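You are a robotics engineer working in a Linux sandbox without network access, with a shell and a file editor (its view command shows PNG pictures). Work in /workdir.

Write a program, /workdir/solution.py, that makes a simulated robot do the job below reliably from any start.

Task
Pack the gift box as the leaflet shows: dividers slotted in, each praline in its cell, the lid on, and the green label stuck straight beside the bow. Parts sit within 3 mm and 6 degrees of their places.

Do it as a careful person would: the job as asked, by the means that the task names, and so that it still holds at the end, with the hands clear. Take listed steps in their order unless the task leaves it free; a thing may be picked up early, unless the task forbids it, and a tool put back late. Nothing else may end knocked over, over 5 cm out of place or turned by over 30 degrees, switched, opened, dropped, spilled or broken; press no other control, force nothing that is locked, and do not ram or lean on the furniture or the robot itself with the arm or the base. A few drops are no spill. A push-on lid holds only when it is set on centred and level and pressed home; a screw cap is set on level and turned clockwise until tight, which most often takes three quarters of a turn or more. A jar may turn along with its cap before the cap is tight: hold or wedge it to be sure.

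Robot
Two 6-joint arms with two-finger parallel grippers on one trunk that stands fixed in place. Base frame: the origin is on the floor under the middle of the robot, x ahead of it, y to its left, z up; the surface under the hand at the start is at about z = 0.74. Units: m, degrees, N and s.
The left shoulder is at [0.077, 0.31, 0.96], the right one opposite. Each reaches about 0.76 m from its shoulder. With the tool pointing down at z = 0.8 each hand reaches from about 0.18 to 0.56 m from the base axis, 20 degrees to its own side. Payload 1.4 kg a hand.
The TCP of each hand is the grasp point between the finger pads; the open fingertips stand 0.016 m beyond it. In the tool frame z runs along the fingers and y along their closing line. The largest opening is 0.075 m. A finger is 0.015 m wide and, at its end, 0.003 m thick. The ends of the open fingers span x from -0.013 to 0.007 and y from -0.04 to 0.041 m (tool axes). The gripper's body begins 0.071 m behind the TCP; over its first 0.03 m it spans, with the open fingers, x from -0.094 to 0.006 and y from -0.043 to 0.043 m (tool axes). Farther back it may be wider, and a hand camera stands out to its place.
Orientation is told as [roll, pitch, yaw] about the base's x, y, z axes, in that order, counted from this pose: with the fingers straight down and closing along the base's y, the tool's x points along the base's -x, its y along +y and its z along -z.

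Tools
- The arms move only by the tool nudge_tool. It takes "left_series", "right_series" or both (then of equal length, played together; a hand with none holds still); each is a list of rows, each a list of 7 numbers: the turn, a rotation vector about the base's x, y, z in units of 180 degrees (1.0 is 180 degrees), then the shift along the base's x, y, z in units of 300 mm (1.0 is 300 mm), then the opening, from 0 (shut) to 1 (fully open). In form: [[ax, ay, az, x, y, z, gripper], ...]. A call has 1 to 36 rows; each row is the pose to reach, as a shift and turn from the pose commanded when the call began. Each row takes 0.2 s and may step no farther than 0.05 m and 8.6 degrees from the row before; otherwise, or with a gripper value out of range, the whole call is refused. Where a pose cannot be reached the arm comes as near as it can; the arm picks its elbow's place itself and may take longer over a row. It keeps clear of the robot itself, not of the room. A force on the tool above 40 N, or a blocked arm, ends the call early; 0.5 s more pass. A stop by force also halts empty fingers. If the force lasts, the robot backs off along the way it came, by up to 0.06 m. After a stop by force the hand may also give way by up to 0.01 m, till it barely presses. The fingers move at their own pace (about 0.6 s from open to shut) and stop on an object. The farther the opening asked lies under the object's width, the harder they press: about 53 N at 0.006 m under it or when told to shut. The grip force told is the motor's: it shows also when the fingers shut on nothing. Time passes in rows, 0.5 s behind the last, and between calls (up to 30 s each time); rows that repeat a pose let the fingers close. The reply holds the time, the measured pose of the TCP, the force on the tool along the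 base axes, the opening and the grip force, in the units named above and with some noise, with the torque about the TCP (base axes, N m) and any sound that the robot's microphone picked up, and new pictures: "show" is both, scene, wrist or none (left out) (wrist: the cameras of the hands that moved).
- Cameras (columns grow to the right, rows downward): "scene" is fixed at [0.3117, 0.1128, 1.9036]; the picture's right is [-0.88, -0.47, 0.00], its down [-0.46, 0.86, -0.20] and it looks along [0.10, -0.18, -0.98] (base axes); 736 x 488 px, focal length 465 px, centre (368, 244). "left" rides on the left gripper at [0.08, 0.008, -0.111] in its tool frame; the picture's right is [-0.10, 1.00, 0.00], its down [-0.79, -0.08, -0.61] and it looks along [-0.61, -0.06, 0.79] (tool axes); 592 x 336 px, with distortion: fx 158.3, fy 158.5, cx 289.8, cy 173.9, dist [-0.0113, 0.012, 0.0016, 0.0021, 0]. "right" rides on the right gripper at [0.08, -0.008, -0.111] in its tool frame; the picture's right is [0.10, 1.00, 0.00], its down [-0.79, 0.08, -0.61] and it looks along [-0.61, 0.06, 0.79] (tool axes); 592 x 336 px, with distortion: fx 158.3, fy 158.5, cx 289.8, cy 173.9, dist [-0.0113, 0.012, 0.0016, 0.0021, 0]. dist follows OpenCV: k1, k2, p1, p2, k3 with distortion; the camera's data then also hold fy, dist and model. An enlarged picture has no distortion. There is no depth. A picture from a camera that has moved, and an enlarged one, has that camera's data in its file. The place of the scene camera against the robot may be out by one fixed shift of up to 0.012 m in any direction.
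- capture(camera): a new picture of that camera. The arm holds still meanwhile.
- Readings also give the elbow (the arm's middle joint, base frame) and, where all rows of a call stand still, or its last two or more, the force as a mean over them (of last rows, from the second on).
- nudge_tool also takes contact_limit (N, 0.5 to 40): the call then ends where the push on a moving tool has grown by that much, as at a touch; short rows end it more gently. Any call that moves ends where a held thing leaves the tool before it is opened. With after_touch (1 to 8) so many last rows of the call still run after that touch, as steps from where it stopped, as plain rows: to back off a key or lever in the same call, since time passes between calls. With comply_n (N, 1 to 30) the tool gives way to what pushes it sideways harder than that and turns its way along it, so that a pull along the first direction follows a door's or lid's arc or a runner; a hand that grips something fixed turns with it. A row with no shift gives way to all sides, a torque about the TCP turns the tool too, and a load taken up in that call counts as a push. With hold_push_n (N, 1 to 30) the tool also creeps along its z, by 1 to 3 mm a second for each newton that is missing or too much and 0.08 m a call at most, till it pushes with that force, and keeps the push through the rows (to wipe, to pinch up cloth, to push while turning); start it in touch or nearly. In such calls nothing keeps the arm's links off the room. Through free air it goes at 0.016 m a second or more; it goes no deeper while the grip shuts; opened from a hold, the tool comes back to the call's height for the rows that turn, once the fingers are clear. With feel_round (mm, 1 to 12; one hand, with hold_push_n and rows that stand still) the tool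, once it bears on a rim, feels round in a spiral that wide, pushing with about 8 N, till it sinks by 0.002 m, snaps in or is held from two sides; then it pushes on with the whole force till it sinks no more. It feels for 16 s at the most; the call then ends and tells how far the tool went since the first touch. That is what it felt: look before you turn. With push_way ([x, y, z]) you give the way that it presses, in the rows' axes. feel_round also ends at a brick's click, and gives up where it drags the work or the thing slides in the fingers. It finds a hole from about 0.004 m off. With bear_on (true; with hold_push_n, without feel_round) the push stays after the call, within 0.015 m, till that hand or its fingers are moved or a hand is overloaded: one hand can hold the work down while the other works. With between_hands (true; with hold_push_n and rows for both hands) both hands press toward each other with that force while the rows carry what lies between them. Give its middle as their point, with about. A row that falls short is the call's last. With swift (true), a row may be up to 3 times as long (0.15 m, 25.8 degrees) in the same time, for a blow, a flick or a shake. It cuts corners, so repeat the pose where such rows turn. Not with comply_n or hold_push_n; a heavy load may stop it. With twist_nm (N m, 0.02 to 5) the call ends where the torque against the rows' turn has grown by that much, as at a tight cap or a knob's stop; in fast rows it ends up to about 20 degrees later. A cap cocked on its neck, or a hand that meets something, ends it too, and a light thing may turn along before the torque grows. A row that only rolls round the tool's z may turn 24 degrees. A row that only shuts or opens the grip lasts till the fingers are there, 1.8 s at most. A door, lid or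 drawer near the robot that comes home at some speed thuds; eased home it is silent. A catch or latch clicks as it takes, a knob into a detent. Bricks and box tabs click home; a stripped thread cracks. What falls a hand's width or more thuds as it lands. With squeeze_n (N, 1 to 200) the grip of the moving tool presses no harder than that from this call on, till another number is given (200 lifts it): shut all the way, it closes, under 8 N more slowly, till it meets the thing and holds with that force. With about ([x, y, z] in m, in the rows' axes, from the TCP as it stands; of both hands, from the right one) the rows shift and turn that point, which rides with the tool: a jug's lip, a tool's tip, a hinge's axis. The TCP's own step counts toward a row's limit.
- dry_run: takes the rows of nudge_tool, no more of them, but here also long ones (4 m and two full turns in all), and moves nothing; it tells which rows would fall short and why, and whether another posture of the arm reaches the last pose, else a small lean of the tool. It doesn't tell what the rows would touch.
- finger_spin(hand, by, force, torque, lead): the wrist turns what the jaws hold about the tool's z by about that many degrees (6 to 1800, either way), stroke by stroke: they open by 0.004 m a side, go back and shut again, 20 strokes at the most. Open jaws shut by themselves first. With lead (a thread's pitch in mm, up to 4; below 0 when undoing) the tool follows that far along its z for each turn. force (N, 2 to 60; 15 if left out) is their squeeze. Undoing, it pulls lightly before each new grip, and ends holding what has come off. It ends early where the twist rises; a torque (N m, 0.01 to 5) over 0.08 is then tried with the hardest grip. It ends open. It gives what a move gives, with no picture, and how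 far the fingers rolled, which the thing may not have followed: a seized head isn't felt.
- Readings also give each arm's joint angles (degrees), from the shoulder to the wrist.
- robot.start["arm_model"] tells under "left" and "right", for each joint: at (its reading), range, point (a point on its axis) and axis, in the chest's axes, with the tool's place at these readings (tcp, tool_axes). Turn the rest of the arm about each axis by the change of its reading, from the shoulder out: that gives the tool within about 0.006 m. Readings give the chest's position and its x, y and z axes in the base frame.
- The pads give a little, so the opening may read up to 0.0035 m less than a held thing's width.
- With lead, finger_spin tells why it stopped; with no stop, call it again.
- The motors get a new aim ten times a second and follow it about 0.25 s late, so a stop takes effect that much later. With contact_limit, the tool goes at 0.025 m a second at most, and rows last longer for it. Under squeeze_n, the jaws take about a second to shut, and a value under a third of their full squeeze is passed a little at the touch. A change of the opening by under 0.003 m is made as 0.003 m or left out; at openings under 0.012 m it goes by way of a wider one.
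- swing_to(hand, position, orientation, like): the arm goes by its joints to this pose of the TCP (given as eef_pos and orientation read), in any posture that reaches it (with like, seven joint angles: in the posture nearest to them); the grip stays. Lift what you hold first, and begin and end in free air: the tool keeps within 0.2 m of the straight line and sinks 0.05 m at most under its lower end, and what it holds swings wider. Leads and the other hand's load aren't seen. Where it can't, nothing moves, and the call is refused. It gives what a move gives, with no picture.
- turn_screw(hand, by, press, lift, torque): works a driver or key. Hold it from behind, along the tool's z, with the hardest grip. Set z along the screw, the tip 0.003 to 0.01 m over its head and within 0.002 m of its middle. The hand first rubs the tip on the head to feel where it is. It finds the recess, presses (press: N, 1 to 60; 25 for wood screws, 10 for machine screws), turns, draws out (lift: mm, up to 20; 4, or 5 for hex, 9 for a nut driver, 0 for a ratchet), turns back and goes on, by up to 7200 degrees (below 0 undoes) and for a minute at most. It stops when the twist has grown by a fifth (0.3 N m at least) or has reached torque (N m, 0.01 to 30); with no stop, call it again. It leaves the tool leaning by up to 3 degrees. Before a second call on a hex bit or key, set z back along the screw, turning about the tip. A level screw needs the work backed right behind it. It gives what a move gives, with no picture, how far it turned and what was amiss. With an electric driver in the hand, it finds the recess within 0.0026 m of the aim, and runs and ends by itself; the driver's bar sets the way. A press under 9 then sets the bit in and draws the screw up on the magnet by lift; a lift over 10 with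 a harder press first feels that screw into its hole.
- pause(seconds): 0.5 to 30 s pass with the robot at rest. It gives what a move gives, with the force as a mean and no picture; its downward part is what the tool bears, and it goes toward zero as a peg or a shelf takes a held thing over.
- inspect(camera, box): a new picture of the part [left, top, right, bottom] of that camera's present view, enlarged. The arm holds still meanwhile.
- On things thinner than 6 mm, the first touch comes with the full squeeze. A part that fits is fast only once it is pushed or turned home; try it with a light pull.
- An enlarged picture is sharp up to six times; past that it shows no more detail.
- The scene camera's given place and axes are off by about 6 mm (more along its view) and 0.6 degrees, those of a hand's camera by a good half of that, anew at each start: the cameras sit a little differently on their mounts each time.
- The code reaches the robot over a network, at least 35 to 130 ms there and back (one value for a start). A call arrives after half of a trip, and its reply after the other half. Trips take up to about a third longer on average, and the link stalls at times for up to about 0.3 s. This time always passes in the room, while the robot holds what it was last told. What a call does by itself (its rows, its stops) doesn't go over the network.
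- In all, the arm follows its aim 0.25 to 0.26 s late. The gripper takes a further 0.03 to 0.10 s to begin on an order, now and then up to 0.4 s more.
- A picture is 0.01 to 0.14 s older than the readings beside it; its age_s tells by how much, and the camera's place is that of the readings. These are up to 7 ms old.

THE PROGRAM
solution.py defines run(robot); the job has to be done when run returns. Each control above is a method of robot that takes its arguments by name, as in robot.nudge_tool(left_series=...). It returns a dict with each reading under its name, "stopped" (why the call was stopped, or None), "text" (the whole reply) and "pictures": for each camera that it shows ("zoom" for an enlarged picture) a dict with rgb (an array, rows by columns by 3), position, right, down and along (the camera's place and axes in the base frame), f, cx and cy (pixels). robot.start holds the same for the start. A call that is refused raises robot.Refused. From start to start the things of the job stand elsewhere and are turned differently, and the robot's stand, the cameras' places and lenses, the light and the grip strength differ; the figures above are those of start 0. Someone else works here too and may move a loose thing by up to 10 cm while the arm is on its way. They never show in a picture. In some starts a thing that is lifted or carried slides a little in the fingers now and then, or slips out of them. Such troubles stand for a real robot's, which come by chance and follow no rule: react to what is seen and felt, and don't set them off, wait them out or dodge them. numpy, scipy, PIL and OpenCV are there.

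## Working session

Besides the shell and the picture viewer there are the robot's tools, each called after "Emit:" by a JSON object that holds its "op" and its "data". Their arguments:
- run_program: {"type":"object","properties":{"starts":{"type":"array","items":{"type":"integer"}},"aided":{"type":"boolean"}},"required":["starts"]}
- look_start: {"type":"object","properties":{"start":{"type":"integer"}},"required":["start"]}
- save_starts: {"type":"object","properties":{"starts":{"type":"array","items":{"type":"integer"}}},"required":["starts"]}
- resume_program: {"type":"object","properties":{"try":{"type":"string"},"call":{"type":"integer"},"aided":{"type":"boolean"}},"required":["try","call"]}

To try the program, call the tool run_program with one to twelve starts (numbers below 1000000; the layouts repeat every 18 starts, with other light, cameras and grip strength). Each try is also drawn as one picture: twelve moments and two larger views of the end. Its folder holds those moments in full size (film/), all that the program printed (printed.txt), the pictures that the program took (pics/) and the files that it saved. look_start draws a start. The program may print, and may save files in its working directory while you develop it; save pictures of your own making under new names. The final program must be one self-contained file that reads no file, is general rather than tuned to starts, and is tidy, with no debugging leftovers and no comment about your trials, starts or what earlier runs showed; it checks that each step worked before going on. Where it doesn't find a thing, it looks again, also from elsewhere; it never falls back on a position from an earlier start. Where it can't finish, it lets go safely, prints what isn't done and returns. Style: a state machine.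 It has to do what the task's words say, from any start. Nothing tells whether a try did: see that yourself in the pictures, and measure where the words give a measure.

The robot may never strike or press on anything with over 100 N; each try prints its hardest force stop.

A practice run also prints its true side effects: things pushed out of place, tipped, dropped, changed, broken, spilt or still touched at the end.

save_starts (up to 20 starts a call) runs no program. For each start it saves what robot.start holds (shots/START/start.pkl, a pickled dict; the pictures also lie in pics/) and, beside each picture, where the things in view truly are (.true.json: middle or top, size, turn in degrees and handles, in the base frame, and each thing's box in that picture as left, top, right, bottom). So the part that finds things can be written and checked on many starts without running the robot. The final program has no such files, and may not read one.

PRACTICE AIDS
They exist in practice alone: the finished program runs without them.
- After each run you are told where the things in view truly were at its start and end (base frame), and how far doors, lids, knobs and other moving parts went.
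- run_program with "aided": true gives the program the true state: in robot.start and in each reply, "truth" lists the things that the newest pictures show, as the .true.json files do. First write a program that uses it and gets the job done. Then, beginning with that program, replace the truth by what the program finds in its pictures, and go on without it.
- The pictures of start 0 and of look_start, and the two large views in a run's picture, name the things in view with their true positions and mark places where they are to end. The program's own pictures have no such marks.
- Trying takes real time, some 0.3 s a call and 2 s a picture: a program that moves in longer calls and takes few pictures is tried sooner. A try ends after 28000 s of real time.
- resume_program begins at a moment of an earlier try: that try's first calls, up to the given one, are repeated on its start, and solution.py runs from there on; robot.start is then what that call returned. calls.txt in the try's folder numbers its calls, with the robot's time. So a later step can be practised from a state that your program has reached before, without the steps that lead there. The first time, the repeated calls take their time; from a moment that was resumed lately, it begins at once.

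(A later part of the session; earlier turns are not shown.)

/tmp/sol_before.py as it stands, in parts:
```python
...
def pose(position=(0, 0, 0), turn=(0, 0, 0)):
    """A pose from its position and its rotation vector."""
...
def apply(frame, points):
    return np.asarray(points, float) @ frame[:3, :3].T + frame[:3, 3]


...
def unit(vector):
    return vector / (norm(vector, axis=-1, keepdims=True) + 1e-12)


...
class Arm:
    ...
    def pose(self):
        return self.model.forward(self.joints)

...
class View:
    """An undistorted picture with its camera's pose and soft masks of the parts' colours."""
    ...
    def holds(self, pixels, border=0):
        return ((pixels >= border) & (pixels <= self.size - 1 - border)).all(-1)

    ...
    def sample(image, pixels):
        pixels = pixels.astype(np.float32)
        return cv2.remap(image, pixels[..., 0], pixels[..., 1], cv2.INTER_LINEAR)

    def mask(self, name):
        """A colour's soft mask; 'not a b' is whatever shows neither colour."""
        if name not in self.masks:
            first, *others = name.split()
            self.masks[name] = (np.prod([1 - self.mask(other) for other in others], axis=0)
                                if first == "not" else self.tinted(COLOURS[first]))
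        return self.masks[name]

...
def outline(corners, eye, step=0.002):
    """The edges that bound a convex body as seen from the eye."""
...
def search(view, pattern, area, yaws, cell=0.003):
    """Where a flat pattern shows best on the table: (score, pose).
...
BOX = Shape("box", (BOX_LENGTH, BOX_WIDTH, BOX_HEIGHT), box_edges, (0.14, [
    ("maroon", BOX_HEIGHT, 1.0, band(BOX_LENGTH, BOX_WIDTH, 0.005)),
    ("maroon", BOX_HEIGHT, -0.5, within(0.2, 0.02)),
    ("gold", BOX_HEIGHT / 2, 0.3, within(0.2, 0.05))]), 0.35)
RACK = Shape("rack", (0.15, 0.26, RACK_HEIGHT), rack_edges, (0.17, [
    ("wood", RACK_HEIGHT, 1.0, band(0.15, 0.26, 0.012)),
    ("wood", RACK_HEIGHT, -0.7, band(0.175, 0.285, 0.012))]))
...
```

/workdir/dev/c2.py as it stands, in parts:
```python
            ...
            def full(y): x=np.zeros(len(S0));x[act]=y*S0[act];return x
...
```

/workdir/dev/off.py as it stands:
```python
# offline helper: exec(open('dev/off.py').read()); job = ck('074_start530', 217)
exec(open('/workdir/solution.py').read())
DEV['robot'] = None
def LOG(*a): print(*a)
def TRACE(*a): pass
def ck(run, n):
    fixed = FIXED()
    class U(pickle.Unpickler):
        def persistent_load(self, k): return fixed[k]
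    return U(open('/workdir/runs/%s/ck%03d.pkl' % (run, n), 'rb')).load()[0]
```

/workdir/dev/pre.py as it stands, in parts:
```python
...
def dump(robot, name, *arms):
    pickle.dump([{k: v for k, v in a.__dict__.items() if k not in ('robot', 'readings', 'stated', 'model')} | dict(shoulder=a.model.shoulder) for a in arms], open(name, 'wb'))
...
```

```bash
cd /workdir; cat src/c_vision.py; sed -n 1,130p src/d_parts.py
```

```text
# ---------------------------------------------------------------------------- pictures

# Ranges of log(red / green), log(blue / green), lightness against the picture's bright parts and log(red / blue).
COLOURS = {
    "any": ((-9, 9), (-9, 9), (-1, 9)),
    "hand": ((-0.25, 0.25), (-0.5, 0.3), (-1, 0.55)),
    "reddish": ((0.33, 9), (-0.5, 0.4)),
    "maroon": ((0.3, 9), (-0.11, 0.4), (-1, 0.65)),
    "lining": ((0.74, 9), (-0.3, 0.4), (-1, 0.3)),
    "veiled": ((0.12, 9), (-0.12, 0.4), (-1, 0.62)),
    "gold": ((0.0, 0.5), (-9, -0.68)),
    "wood": ((0.2, 0.62), (-0.68, -0.24)),
    "label": ((-9, -0.38), (-9, -0.7)),
    "dark": ((0.07, 0.3), (-0.27, 0.0), (-1, 0.38)),
    "milk": ((0.2, 0.46), (-0.46, -0.19), (0.12, 0.62)),
    "brown": ((0.18, 0.7), (-0.6, -0.03)),
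    "cream": ((-0.03, 0.11), (-0.3, -0.12), (0.55, 9)),
    "ivory": ((-0.03, 0.11), (-0.34, -0.12), (0.5, 9), (0.215, 9)),
    "pink": ((0.3, 0.75), (-0.04, 0.25), (0.36, 9)),
    "green": ((-0.42, -0.15), (-0.8, -0.35)),
    "red": ((1.05, 9), (-9, 9)),
}


class View:
    """An undistorted picture with its camera's pose and soft masks of the parts' colours."""

    def __init__(self, picture, camera=None, tool=None, opening=FULL_OPENING, gains=1.0):
        self.rgb = (picture["rgb"] * gains).astype(np.float32)
        self.size = np.array(self.rgb.shape[1::-1])
        self.focal = picture["f"]
        self.centre = np.array([picture["cx"], picture["cy"]]) - 0.5
        self.camera = stated_camera(picture) if camera is None else camera
        self.tool, self.opening = tool, opening
        NOTE_VIEW(self, picture, gains)  #DEV
        soft = cv2.GaussianBlur(self.rgb, (0, 0), 0.8) + 4
        self.u, self.v = np.log(soft[..., 0] / soft[..., 1]), np.log(soft[..., 2] / soft[..., 1])
        self.light = soft.mean(2) / np.percentile(soft[::4, ::4].mean(2), 90)
        self.warmth = cv2.GaussianBlur(self.u - self.v, (0, 0), 1.2)
        self.masks = {}

    def pixels(self, seen):
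        return seen[..., :2] / np.maximum(seen[..., 2:], 1e-3) * self.focal + self.centre

    def project(self, points):
        return self.pixels(apply(inv(self.camera), points))

    def holds(self, pixels, border=0):
        return ((pixels >= border) & (pixels <= self.size - 1 - border)).all(-1)

    @staticmethod
    def sample(image, pixels):
        pixels = pixels.astype(np.float32)
        return cv2.remap(image, pixels[..., 0], pixels[..., 1], cv2.INTER_LINEAR)

    def mask(self, name):
        """A colour's soft mask; 'not a b' is whatever shows neither colour."""
        if name not in self.masks:
            first, *others = name.split()
            self.masks[name] = (np.prod([1 - self.mask(other) for other in others], axis=0)
                                if first == "not" else self.tinted(COLOURS[first]))
        return self.masks[name]

    def tinted(self, ranges):
        """How well each pixel lies within a colour's ranges."""
        mask, images = 1.0, (self.u, self.v, self.light, self.warmth)
        for image, (low, high), soft in zip(images, ranges, (0.03, 0.03, 0.03, 0.01)):
            mask = mask * ramp(image, low - soft, low + soft) * ramp(-image, -high - soft, -high + soft)
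        return mask

    @cached_property
    def clear(self):
        """What the camera's own hand does not hide."""
        clear = np.ones(self.rgb.shape[:2], np.float32)
        for body in hand_bodies(self.opening) if self.tool is not None else ():
            cv2.fillConvexPoly(clear, cv2.convexHull(self.project(apply(self.tool, body)).astype(np.int32)), 0)
        return cv2.erode(clear, np.ones((9, 9)))


def stated_camera(picture):
    left, _, right = np.linalg.svd(np.array([picture["right"], picture["down"], picture["along"]]).T)
    camera = pose(picture["position"])
    camera[:3, :3] = left @ right
    return camera


def edge(start, end, inward, step=0.002, trim=0.002):
    """Rows of (point, direction, way to the inside) along a straight edge of a model."""
    start, end = np.array(start, float), np.array(end, float)
    length, direction = norm(end - start), unit(end - start)
    along = np.linspace(trim, length - trim, max(1, int(length / step)))[:, None]
    return np.hstack([start + along * direction, np.tile([*direction, *inward], (len(along), 1))])


def outline(corners, eye, step=0.002):
    """The edges that bound a convex body as seen from the eye."""
    middle = corners.mean(0)
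    forward = unit(middle - eye)
    across = np.linalg.svd(forward[None])[2][1:]
    flat = (corners - eye) @ across.T / ((corners - eye) @ forward)[:, None]
    ring = corners[cv2.convexHull(flat.astype(np.float32), returnPoints=False).ravel()]
    return np.vstack([edge(a, b, middle - a, step, min(step, norm(b - a)) / 2)
                      for a, b in zip(ring, np.roll(ring, 1, axis=0))])


def find_steps(view, pixels, normals, inside, outside, reach):
    """Along each normal, the place where the inside colour gives way to the outside one."""
    offsets = np.arange(-reach - 4, reach + 4.01, 0.5)
    lines = pixels[:, None] + normals[:, None] * offsets[:, None]
    count, rows = len(offsets) - 16, np.arange(len(pixels))

    def moved(values, by):
        return values[:, 8 + by:8 + by + count]
    inner, outer, colours = (view.sample(image, lines) for image in (inside, outside, view.rgb))
    match = np.minimum(moved(inner, -6) + moved(inner, -4), moved(outer, 4) + moved(outer, 6)) / 2
    contrast = norm(moved(colours, 2) - moved(colours, -2), axis=2)
    score = (match > 0.5) * match * contrast / (contrast + 15) * (1 - 0.3 * np.abs(offsets[8:-8]) / reach)
    best = score.argmax(1)
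    profile = colours[rows[:, None], best[:, None] + np.arange(3, 14)]
    change = profile[:, -1] - profile[:, 0]
    slope = np.maximum((np.diff(profile, axis=1) * change[:, None]).sum(2), 0) ** 2
    offset = offsets[best + 8] + slope @ (np.arange(10) / 2 - 2.25) / (slope.sum(1) + 1e-9)
    found = pixels + normals * offset[:, None]
    return found, (score[rows, best] > 0) & view.holds(found, 4) & (norm(change, axis=1) > 8)


@dataclass(eq=False)
class Fit:
    pose: np.ndarray
    covariance: np.ndarray
    hits: int
    share: float
    merit: float = 0.0


def as_vector(frame):
    return np.r_[frame[:3, 3], rotation_vector(frame)]


def track(view, model, guess, spread, reaches=(16, 8, 4, 2, 2), start=None, roughness=0.0):
    """Fits a model's edges to a picture, given a guess with this spread in its own axes.

    model(eye) lists (edge rows, inside colour, outside colour) as seen from the eye.
    The true edges may stray from the model's by the roughness.
    """
    prior = inv(view.camera) @ guess
    tolerance = max(0.9, roughness * view.focal / max(prior[2, 3], 0.05))
    seen, stiffness = prior if start is None else inv(view.camera) @ start, np.diag(1 / np.square(spread))
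    for reach in reaches:
        matches, total = [], 0
        for rows, inside, outside in model(inv(seen)[:3, 3]):
            pixels, ahead, inward = (view.pixels(apply(seen, rows[:, :3] + 1e-4 * step))
                                     for step in (0, rows[:, 3:6], unit(rows[:, 6:9])))
            normals = unit(ahead - pixels)[:, ::-1] * [1, -1]
            normals *= np.sign(((pixels - inward) * normals).sum(1))[:, None]
            found, good = find_steps(view, pixels, normals, view.mask(inside), view.mask(outside),
                                     max(reach, 1.5 * tolerance))
            shown = view.holds(pixels, 4) & (view.sample(view.clear, pixels[None])[0] > 0.5)
            matches.append(np.hstack([rows[:, :3], found, normals])[good & shown])
            total += shown.sum()
        points, found, normals = np.split(np.vstack(matches), [3, 5], axis=1)
        for turn in range(6):
            scale = max(tolerance - 0.5, 0.4 * reach / 2 ** turn, reach / 10)
            moved = apply(seen, points)
            misses = ((view.pixels(moved) - found) * normals).sum(1)
            by_shift = np.c_[normals, -(normals * moved[:, :2]).sum(1) / moved[:, 2]]
            by_shift = by_shift * (view.focal / moved[:, 2:]) @ seen[:3, :3]
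            slopes = np.c_[by_shift, np.radians(np.cross(points, by_shift))]
            weights = 1 / (1 + (misses / scale) ** 2) ** 2 / (6 * scale ** 2)
            curvature = slopes.T @ (slopes * weights[:, None]) + stiffness
            step = np.linalg.solve(curvature, slopes.T @ (weights * misses) + stiffness @ as_vector(inv(prior) @ seen))
            seen = seen @ pose(-step[:3], -step[3:])
    hits = int((np.abs(misses) < tolerance).sum())
    TRACE(view, points, found, misses, seen)  #DEV
    return Fit(view.camera @ seen, inv(curvature), hits, hits / max(total, 20))


def search(view, pattern, area, yaws, cell=0.003):
    """Where a flat pattern shows best on the table: (score, pose).

    The pattern lists (colour, height, weight, region(x, y)); area is (x0, x1, y0, y1).
    """
    radius, layers = pattern
    x, y = np.meshgrid(np.arange(area[0] - radius, area[1] + radius, cell),
                       np.arange(area[2] - radius, area[3] + radius, cell), indexing="ij")
    maps = []
    for colour, height, _, _ in layers:
        pixels = view.project(np.stack([x, y, np.full_like(x, TABLE + height)], -1))
        maps.append(view.sample(view.mask(colour) * view.clear, pixels))
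    steps = np.arange(-int(radius / cell), int(radius / cell) + 1) * cell
    u, v = np.meshgrid(steps, steps, indexing="ij")
    scores = []
    for yaw in np.radians(yaws):
        local = u * np.cos(yaw) + v * np.sin(yaw), v * np.cos(yaw) - u * np.sin(yaw)
        regions = [region(*local).astype(np.float32) for _, _, _, region in layers]
        scores.append(sum(cv2.filter2D(image, -1, region * layer[2] / region.sum())
                          for image, region, layer in zip(maps, regions, layers)))
    scores = np.array(scores) * ((x >= area[0]) & (x <= area[1]) & (y >= area[2]) & (y <= area[3]))
    way, i, j = np.unravel_index(scores.argmax(), scores.shape)
    return float(scores.max()), pose((x[i, j], y[i, j], TABLE), UP * yaws[way])


def spots(view, rings, height, area, cell=0.003):
    """Round things at this height above the table: (score, position) of each one.

    rings lists (colour, radius, weight); they are circles that face the camera.
    """
    x, y = np.meshgrid(np.arange(area[0], area[1], cell), np.arange(area[2], area[3], cell), indexing="ij")
    seen = apply(inv(view.camera), np.stack([x, y, np.full_like(x, TABLE + height)], -1)).astype(np.float32)
    right = unit(np.cross(seen, [0, 1, 0]))
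    down = unit(np.cross(seen, right))
    score = 0
    for colour, radius, weight in rings:
        mask = view.mask(colour) * view.clear
        for angle in np.radians(np.arange(0, 360, 40)):
            pixels = view.pixels(seen + radius * (np.cos(angle) * right + np.sin(angle) * down))
            score = score + view.sample(mask, pixels) * weight / 9
    score = cv2.GaussianBlur(score, (0, 0), 0.5) * view.holds(view.pixels(seen), 8) * (seen[..., 2] > 0.05)
    found = []
    while score.max() > 0.55:
        k = np.unravel_index(score.argmax(), score.shape)
        near = np.hypot(x - x[k], y - y[k]) < 0.024
        peak = near * np.maximum(score - 0.8 * score[k], 0)
        found.append((float(score[k]), np.array([np.average(x, weights=peak), np.average(y, weights=peak), TABLE])))
        score[near] = 0
    return found


def within(length, width, x0=0.0, y0=0.0):
    return lambda x, y: (np.abs(x - x0) <= length / 2) & (np.abs(y - y0) <= width / 2)


def band(length, width, thickness):
    outer, inner = within(length, width), within(length - 2 * thickness, width - 2 * thickness)
    return lambda x, y: outer(x, y) & ~inner(x, y)


def around(point, radius):
    return point[0] - radius, point[0] + radius, point[1] - radius, point[1] + radius


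# ---------------------------------------------------------------------------- the parts

TABLE = 0.74
BOX_LENGTH, BOX_WIDTH, BOX_HEIGHT, WALL, FLOOR, PITCH = 0.239, 0.082, 0.030, 0.003, 0.004, 0.039
DIVIDER_HEIGHT, DIVIDER_THICKNESS, RACK_HEIGHT = 0.016, 0.002, 0.010
LABEL_LENGTH, LABEL_WIDTH, DISPENSER_HEIGHT = 0.06, 0.05, 0.076


@dataclass(eq=False)
class Shape:
    """A kind of thing. Its frame lies in the middle of its underside."""
    name: str
    size: tuple
    edges: callable
    pattern: tuple = None
    share: float = 0.45

    @cached_property
    def corners(self):
        return cuboid(*self.size)


def cuboid(length, width, height, foot=0.0):
    return np.array([(x * length / 2, y * width / 2, foot + z * height)
                     for x in (-1, 1) for y in (-1, 1) for z in (0, 1)])


def hand_bodies(opening):
    """Corner points of the convex pieces of the two fingers, in the tool's frame."""
    levels = [[(x, opening / 2 + y, z) for x in (0.006, back) for y in (0, thickness)]
              for z, back, thickness in FINGER_SECTIONS]
    return [np.array(a + b) * [1, side, 1] for side in (-1, 1) for a, b in zip(levels, levels[1:])]


def finger_edges(_eye):
    """The outline of the fully open fingertips, in the tool's frame."""
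    rows = []
    for side in (-1, 1):
        y = FULL_OPENING / 2
        for start, end, inward, step in (
                ((0.006, y + 0.0034, 0.013), (0.006, y + 0.0068, -0.006), (0, -1, 0), 0.001),
                ((0.005, y, 0.0156), (-0.004, y, 0.0156), (0, 1, 0), 0.001),
                ((-0.0062, y, 0.0141), (-0.017, y, 0.0023), (0, 1, 0), 0.001),
                ((0.006, y + 0.0016, 0.016), (0.006, y + 0.0024, 0.016), (0, 0, -1), 0.0004)):
            rows.append(edge(*np.array([start, end, inward]) * [1, side, 1], step, 0))
    return [(np.vstack(rows), "hand", "not hand")]


def pinching_edges(eye):
    """The outline of the nearer fingertip on a thin plate, as seen from the side."""
    y = np.sign(eye[1]) * 0.003
    corners = np.array([(0.006, y, -0.02), (0.006, y, FINGERTIP), (-0.005, y, FINGERTIP), (-0.029, y, -0.009)])
    return [(np.vstack([edge(a, b, corners.mean(0) - a, 0.0007, 0.0015) for a, b in zip(corners, corners[1:])]),
             "hand", "not hand")]


def box_edges(eye):
    """The box's outline, the inner edge of its rim and the borders of its golden floor."""
    outer, rims, floor, rim = [outline(BOX.corners, eye)], [], [], UP * BOX_HEIGHT
    for k in range(4):
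        out, along = rot_z(90 * k)[:3, :2].T

        def side(a, b, height, inward):
            return edge(out * a - along * b + height, out * a + along * b + height, inward)
        a, b = np.roll([BOX_LENGTH / 2 - WALL, BOX_WIDTH / 2 - WALL], k)
        if eye @ out > a:
            floor.append(side(a, b, rim, out))
            continue
        if eye @ out < a - 0.15 * eye[2]:
            rims.append(side(a, b, rim, -UP))
        rows = side(a, b, UP * FLOOR, out)
        sight = rows[:, :3] + (eye - rows[:, :3]) * (BOX_HEIGHT - FLOOR) / (eye[2] - FLOOR)
        shown = (np.abs(sight[:, :2]) < [BOX_LENGTH / 2 - WALL, BOX_WIDTH / 2 - WALL]).all(1)
        floor.append(rows[shown & (np.abs(wrap(rows[:, :3] @ along, PITCH)) > 0.008)])
    return [(np.vstack(rows), inside, outside) for rows, inside, outside in (
        (outer, "maroon", "not maroon"), (rims, "lining", "not lining"), (floor, "reddish", "gold")) if rows]


def rack_edges(eye):
    return [(outline(RACK.corners, eye), "wood", "not wood gold")]


def label_edges(eye):
    return [(outline(LABEL.corners, eye, 0.001), "label", "not label")]


def label_front_edges(_eye):
    """The label's far edge and the sides next to it, in a frame on that edge."""
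    half = LABEL_WIDTH / 2
    rows = [edge((-0.012, y, 0), (0, y, 0), (0, -y, 0), 0.0005, 0.001) for y in (-half, half)]
    return [(np.vstack(rows + [edge((0, -half, 0), (0, half, 0), (-1, 0, 0), 0.001)]), "label", "not label")]


BOX = Shape("box", (BOX_LENGTH, BOX_WIDTH, BOX_HEIGHT), box_edges, (0.14, [
    ("maroon", BOX_HEIGHT, 1.0, band(BOX_LENGTH, BOX_WIDTH, 0.005)),
    ("maroon", BOX_HEIGHT, -0.5, within(0.2, 0.02)),
    ("gold", BOX_HEIGHT / 2, 0.3, within(0.2, 0.05))]), 0.35)
RACK = Shape("rack", (0.15, 0.26, RACK_HEIGHT), rack_edges, (0.17, [
    ("wood", RACK_HEIGHT, 1.0, band(0.15, 0.26, 0.012)),
    ("wood", RACK_HEIGHT, -0.7, band(0.175, 0.285, 0.012))]))
LABEL = Shape("label", (LABEL_LENGTH, LABEL_WIDTH, 0), label_edges, (0.05, [
    ("label", DISPENSER_HEIGHT, 1.0, band(LABEL_LENGTH, LABEL_WIDTH, 0.008)),
    ("label", DISPENSER_HEIGHT, -0.5, band(LABEL_LENGTH + 0.02, LABEL_WIDTH + 0.02, 0.008)),
    ("label", DISPENSER_HEIGHT, -0.3, within(0.012, 0.02, 0.013))]))


@dataclass(eq=False)
class Divider:
    """A divider with its slot in the rack's frame and its place in the box's frame."""
    length: float
    slot: np.ndarray
    place: np.ndarray

    @property
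    def size(self):
        return self.length, DIVIDER_THICKNESS, DIVIDER_HEIGHT

    def edges(self, eye):
        return [(outline(cuboid(*self.size), eye, 0.001), "gold", "not gold")]


LONG_DIVIDER = Divider(0.232, pose((0.054, 0, FLOOR), UP * 90), shift(z=FLOOR))
SHORT_DIVIDERS = [Divider(0.075, shift(-0.029, 0.05 * k, FLOOR), pose((-PITCH * k, 0, FLOOR), UP * 90))
                  for k in (0, 1, -1, 2, -2)]
DIVIDERS = (LONG_DIVIDER, *SHORT_DIVIDERS)

LID_LENGTH, LID_WIDTH, LID_HEIGHT, LID_WALL, RIBBON, BOW = 0.244, 0.087, 0.015, 0.002, 0.016, 0.061
LID_SEAT = shift(z=0.018)
```

```bash
cd /workdir; python - <<'E'
import cv2, numpy as np
ims=[cv2.imread('runs/080_start541/'+n) for n in ('t061_019.jpg','t067_021.jpg')]+[cv2.imread('runs/080_start549/'+n) for n in ('t072_022.jpg','t074_023.jpg','t074_024.jpg','t080_026.jpg')]
print([i.shape for i in ims])
ims=[cv2.resize((i*1.3).clip(0,255).astype(np.uint8),(888,504),interpolation=cv2.INTER_LINEAR) for i in ims]
cv2.imwrite('tmp/a.png',np.vstack([np.hstack(ims[i:i+2]) for i in (0,2,4)]))
E
```

```text
[(335, 592, 3), (335, 592, 3), (335, 592, 3), (335, 592, 3), (335, 592, 3), (335, 592, 3)]
```

View /workdir/tmp/a.png

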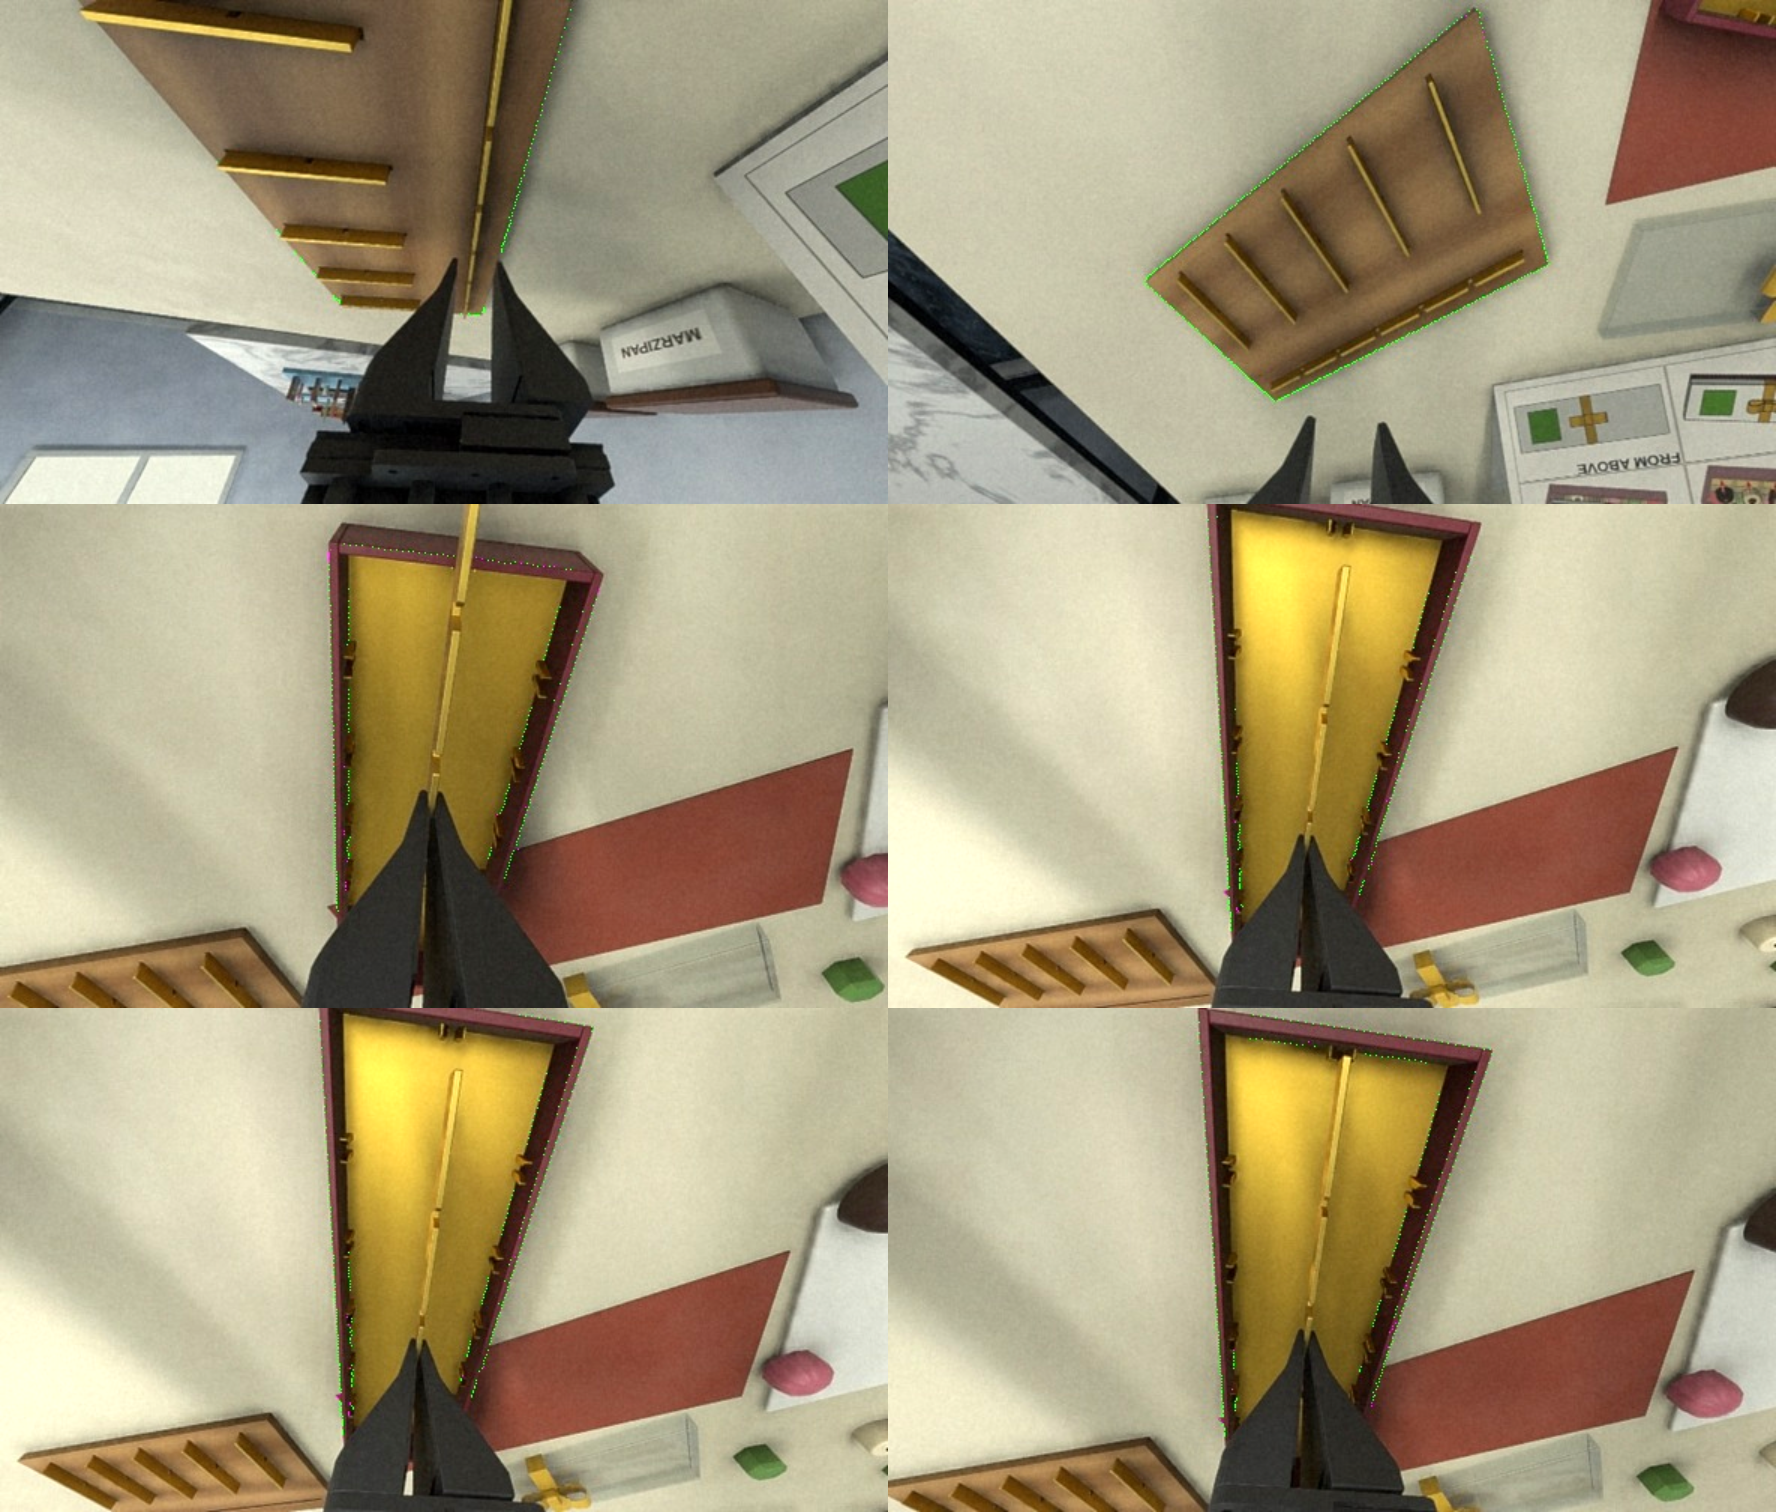

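```bash
cd /workdir; cat > tmp/m1.py <<'E'
exec(open('dev/off.py').read())
def NOTE_VIEW(*a): pass
def load(run,k):
    d=pickle.load(open('runs/%s/v%03d.pkl'%(run,k),'rb')); return View(d['pic'],d['camera'],d['tool'],d['opening'],d['gains'])
def g(m): return cv2.cvtColor((m*255).astype(np.uint8),cv2.COLOR_GRAY2BGR)
if __name__=='__main__':
    a=load('080_start541',61); b=load('080_start549',72); c=load('080_start549',74)
    rows=[[a.rgb[:,:,::-1].clip(0,255).astype(np.uint8),g(a.mask('wood')),g(a.mask('not wood gold'))],[b.rgb[:,:,::-1].clip(0,255).astype(np.uint8),g(b.mask('maroon')),g(b.mask('lining'))],[c.rgb[:,:,::-1].clip(0,255).astype(np.uint8),g(c.mask('maroon')),g(c.mask('lining'))]]
    cv2.imwrite('tmp/a.png',np.vstack([np.hstack(r) for r in rows]))
    for p in ((40,95),(80,125),(120,160),(60,300),(60,200),(80,80)): print(p,a.rgb[p],a.u[p],a.v[p],a.light[p])
    for p in ((22,250),(30,300),(35,360),(100,222),(10,300)): print(p,b.rgb[p],b.u[p],b.v[p],b.light[p])
E
python tmp/m1.py; grep -h "shown" runs/074_start*/log.txt runs/080_start*/log.txt | python -c "
import sys,re,numpy as np
v=np.array([eval(re.search(r'\[[-0-9][^\]]*,[^\]]*\]',l).group(0)) for l in sys.stdin]); print(len(v)); print(np.percentile(v,[0,5,25,50,75,95,100],axis=0).round(1))"; grep -c press_divider runs/074_start*/log.txt runs/080_start*/log.txt | grep -v ":0"
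```

```text
(40, 95) [104.35  88.33  69.05] 0.16732565 -0.24488243 0.56095934
(80, 125) [107.68  90.29  69.96] 0.16422255 -0.24224278 0.5676223
(120, 160) [115.45  96.18  71.77] 0.17720509 -0.26939753 0.6067847
(60, 300) [91.03 73.6  50.88] 0.19938982 -0.3423822 0.48444143
(60, 200) [97.69 82.44 63.6 ] 0.16544147 -0.25486767 0.5258226
(80, 80) [148.75 148.19 129.92] 0.009508678 -0.12868345 0.9036704
(22, 250) [67.27 50.69 42.27] 0.27172124 -0.15283856 0.3803296
(30, 300) [67.27 46.71 40.21] 0.34938577 -0.12714857 0.3581536
(35, 360) [73.12 53.67 47.43] 0.30036548 -0.11595216 0.39796925
(100, 222) [95.55 52.68 53.62] 0.5259438 0.0013874675 0.480291
(10, 300) [93.6  92.44 74.24] 0.0413789 -0.1760398 0.60337985
147
[[-5.1 -0.6 -4.8 -0.2 -5.5 -1.3]
 [-2.  -0.1 -3.8 -0.1 -1.2 -0.7]
 [-1.  -0.  -2.8 -0.1 -0.6 -0.4]
 [-0.3  0.1 -1.9  0.  -0.1 -0.1]
 [ 0.6  0.2 -0.7 -0.   0.3  0.2]
 [ 1.7  0.3  0.3  0.1  0.9  0.9]
 [ 8.2  0.5  4.8  0.4  6.6  2.5]]
runs/080_start549/log.txt:1
```

View /workdir/tmp/a.png

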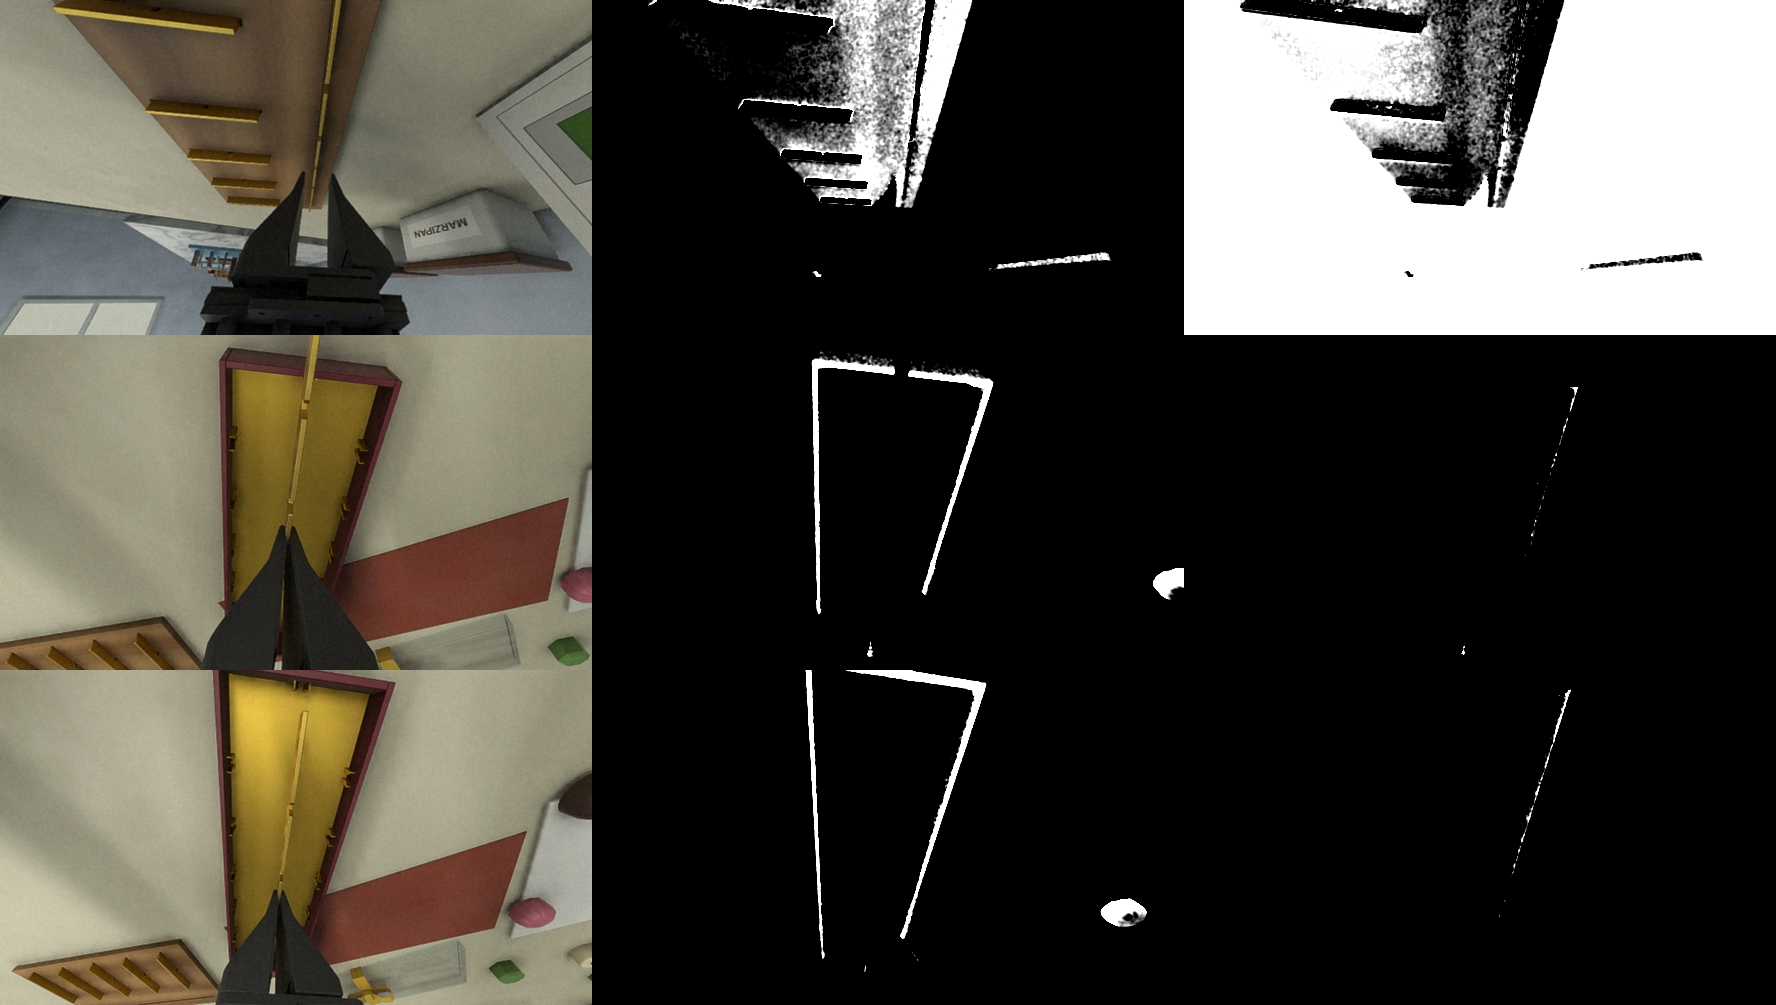

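```bash
cd /workdir; cat > tmp/m2.py <<'E'
exec(open('tmp/m1.py').read().split("if __name__")[0])
import glob,re
out={'rack':[], 'box':[]}; idx=[]
for d in sorted(glob.glob('runs/07[0-9]_start*')+glob.glob('runs/080_start*')):
    if not os.path.exists(d+'/log.txt'): continue
    best={}
    for l in open(d+'/log.txt'):
        m=re.match(r'\[(\d+)\] (measure|recognise) (rack|box) ([-0-9. ]+) (\[.*\])',l)
        if m:
            k=int(m[1]); share=float(m[4].split()[-1]); v=eval(m[5])
            if os.path.exists(d+'/v%03d.pkl'%k) and share>best.get((k,m[3]),(0.4,))[0]: best[k,m[3]]=(share,v)
    for (k,name),(share,v) in best.items():
        idx.append((d[5:],k,name,share,v))
pickle.dump(idx,open('tmp/idx.pkl','wb')); print(len(idx), Counter(i[2] for i in idx), len({i[0] for i in idx}))
for run,k,name,share,v in idx:
    if name=='box' and k>260 and k%3: continue
    view=load(run,k); T=pose(np.array(v[:3])/1e3,v[3:]); shape=RACK if name=='rack' else BOX
    seen=inv(view.camera)@T; rows=outline(shape.corners,inv(seen)[:3,3],0.006)
    pixels, ahead, inward = (view.pixels(apply(seen, rows[:, :3] + 1e-4 * step)) for step in (0, rows[:, 3:6], unit(rows[:, 6:9])))
    normals = unit(ahead - pixels)[:, ::-1] * [1, -1]; normals *= np.sign(((pixels - inward) * normals).sum(1))[:, None]
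    shown = view.holds(pixels, 6) & (view.sample(view.clear, pixels[None])[0] > 0.5)
    f=[view.sample(im.astype(np.float32),(pixels+normals*s)[None])[0] for s in (-2.5,2.5) for im in (view.u,view.v,view.light)]
    out[name].append(np.array(f+[np.full(len(rows),int(run[-3:])),np.full(len(rows),k)]).T[shown])
out={k:np.vstack(v) for k,v in out.items()}; pickle.dump(out,open('tmp/cols.pkl','wb'))
im=np.full((1000,1600,3),255,np.uint8)
for j,name in enumerate(out):
    a=out[name]
    for row in (0,1):
        H=[np.histogram2d(a[:,c+1+row],a[:,c],bins=(500//2,800//2),range=(((-.8,.2),(0,1.25))[row],(-.2,1.1)))[0] for c in (0,3)]
        L=[cv2.resize((np.log1p(h)/np.log(30)).clip(0,1),(800,500),interpolation=0)[::-1] for h in H]
        t=np.dstack([255-255*L[0],255-255*np.maximum(*L),255-255*L[1]]).astype(np.uint8).copy()
        for u in np.arange(0,1.1,.1): x=int((u+.2)/1.3*800); t[:,x]=t[:,x]*.8; cv2.putText(t,'%.1f'%u,(x,495),0,.4,(0,0,0))
        for v in (np.arange(-.7,.2,.1),np.arange(.1,1.2,.1))[row]:
            y=int(500-((v+.8)*500,v*400)[row]); t[y]=t[y]*.8; cv2.putText(t,'%.1f'%v,(0,y),0,.4,(0,0,0))
        im[row*500:row*500+500,j*800:j*800+800]=t
cv2.imwrite('tmp/a.png',im)
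E
time python tmp/m2.py; grep -n '"maroon"\|"wood"\|maroon\|wood' src/*.py | cut -c1-170
```

```text
746 Counter({'box': 648, 'rack': 98}) 17
src/c_vision.py:10:    "maroon": ((0.3, 9), (-0.11, 0.4), (-1, 0.65)),
src/c_vision.py:14:    "wood": ((0.2, 0.62), (-0.68, -0.24)),
src/d_parts.py:78:        (outer, "maroon", "not maroon"), (rims, "lining", "not lining"), (floor, "reddish", "gold")) if rows]
src/d_parts.py:82:    return [(outline(RACK.corners, eye), "wood", "not wood gold")]
src/d_parts.py:97:    ("maroon", BOX_HEIGHT, 1.0, band(BOX_LENGTH, BOX_WIDTH, 0.005)),
src/d_parts.py:98:    ("maroon", BOX_HEIGHT, -0.5, within(0.2, 0.02)),
src/d_parts.py:101:    ("wood", RACK_HEIGHT, 1.0, band(0.15, 0.26, 0.012)),
src/d_parts.py:102:    ("wood", RACK_HEIGHT, -0.7, band(0.175, 0.285, 0.012))]))
real	0m4.877s
user	0m4.649s
sys	0m0.267s
```

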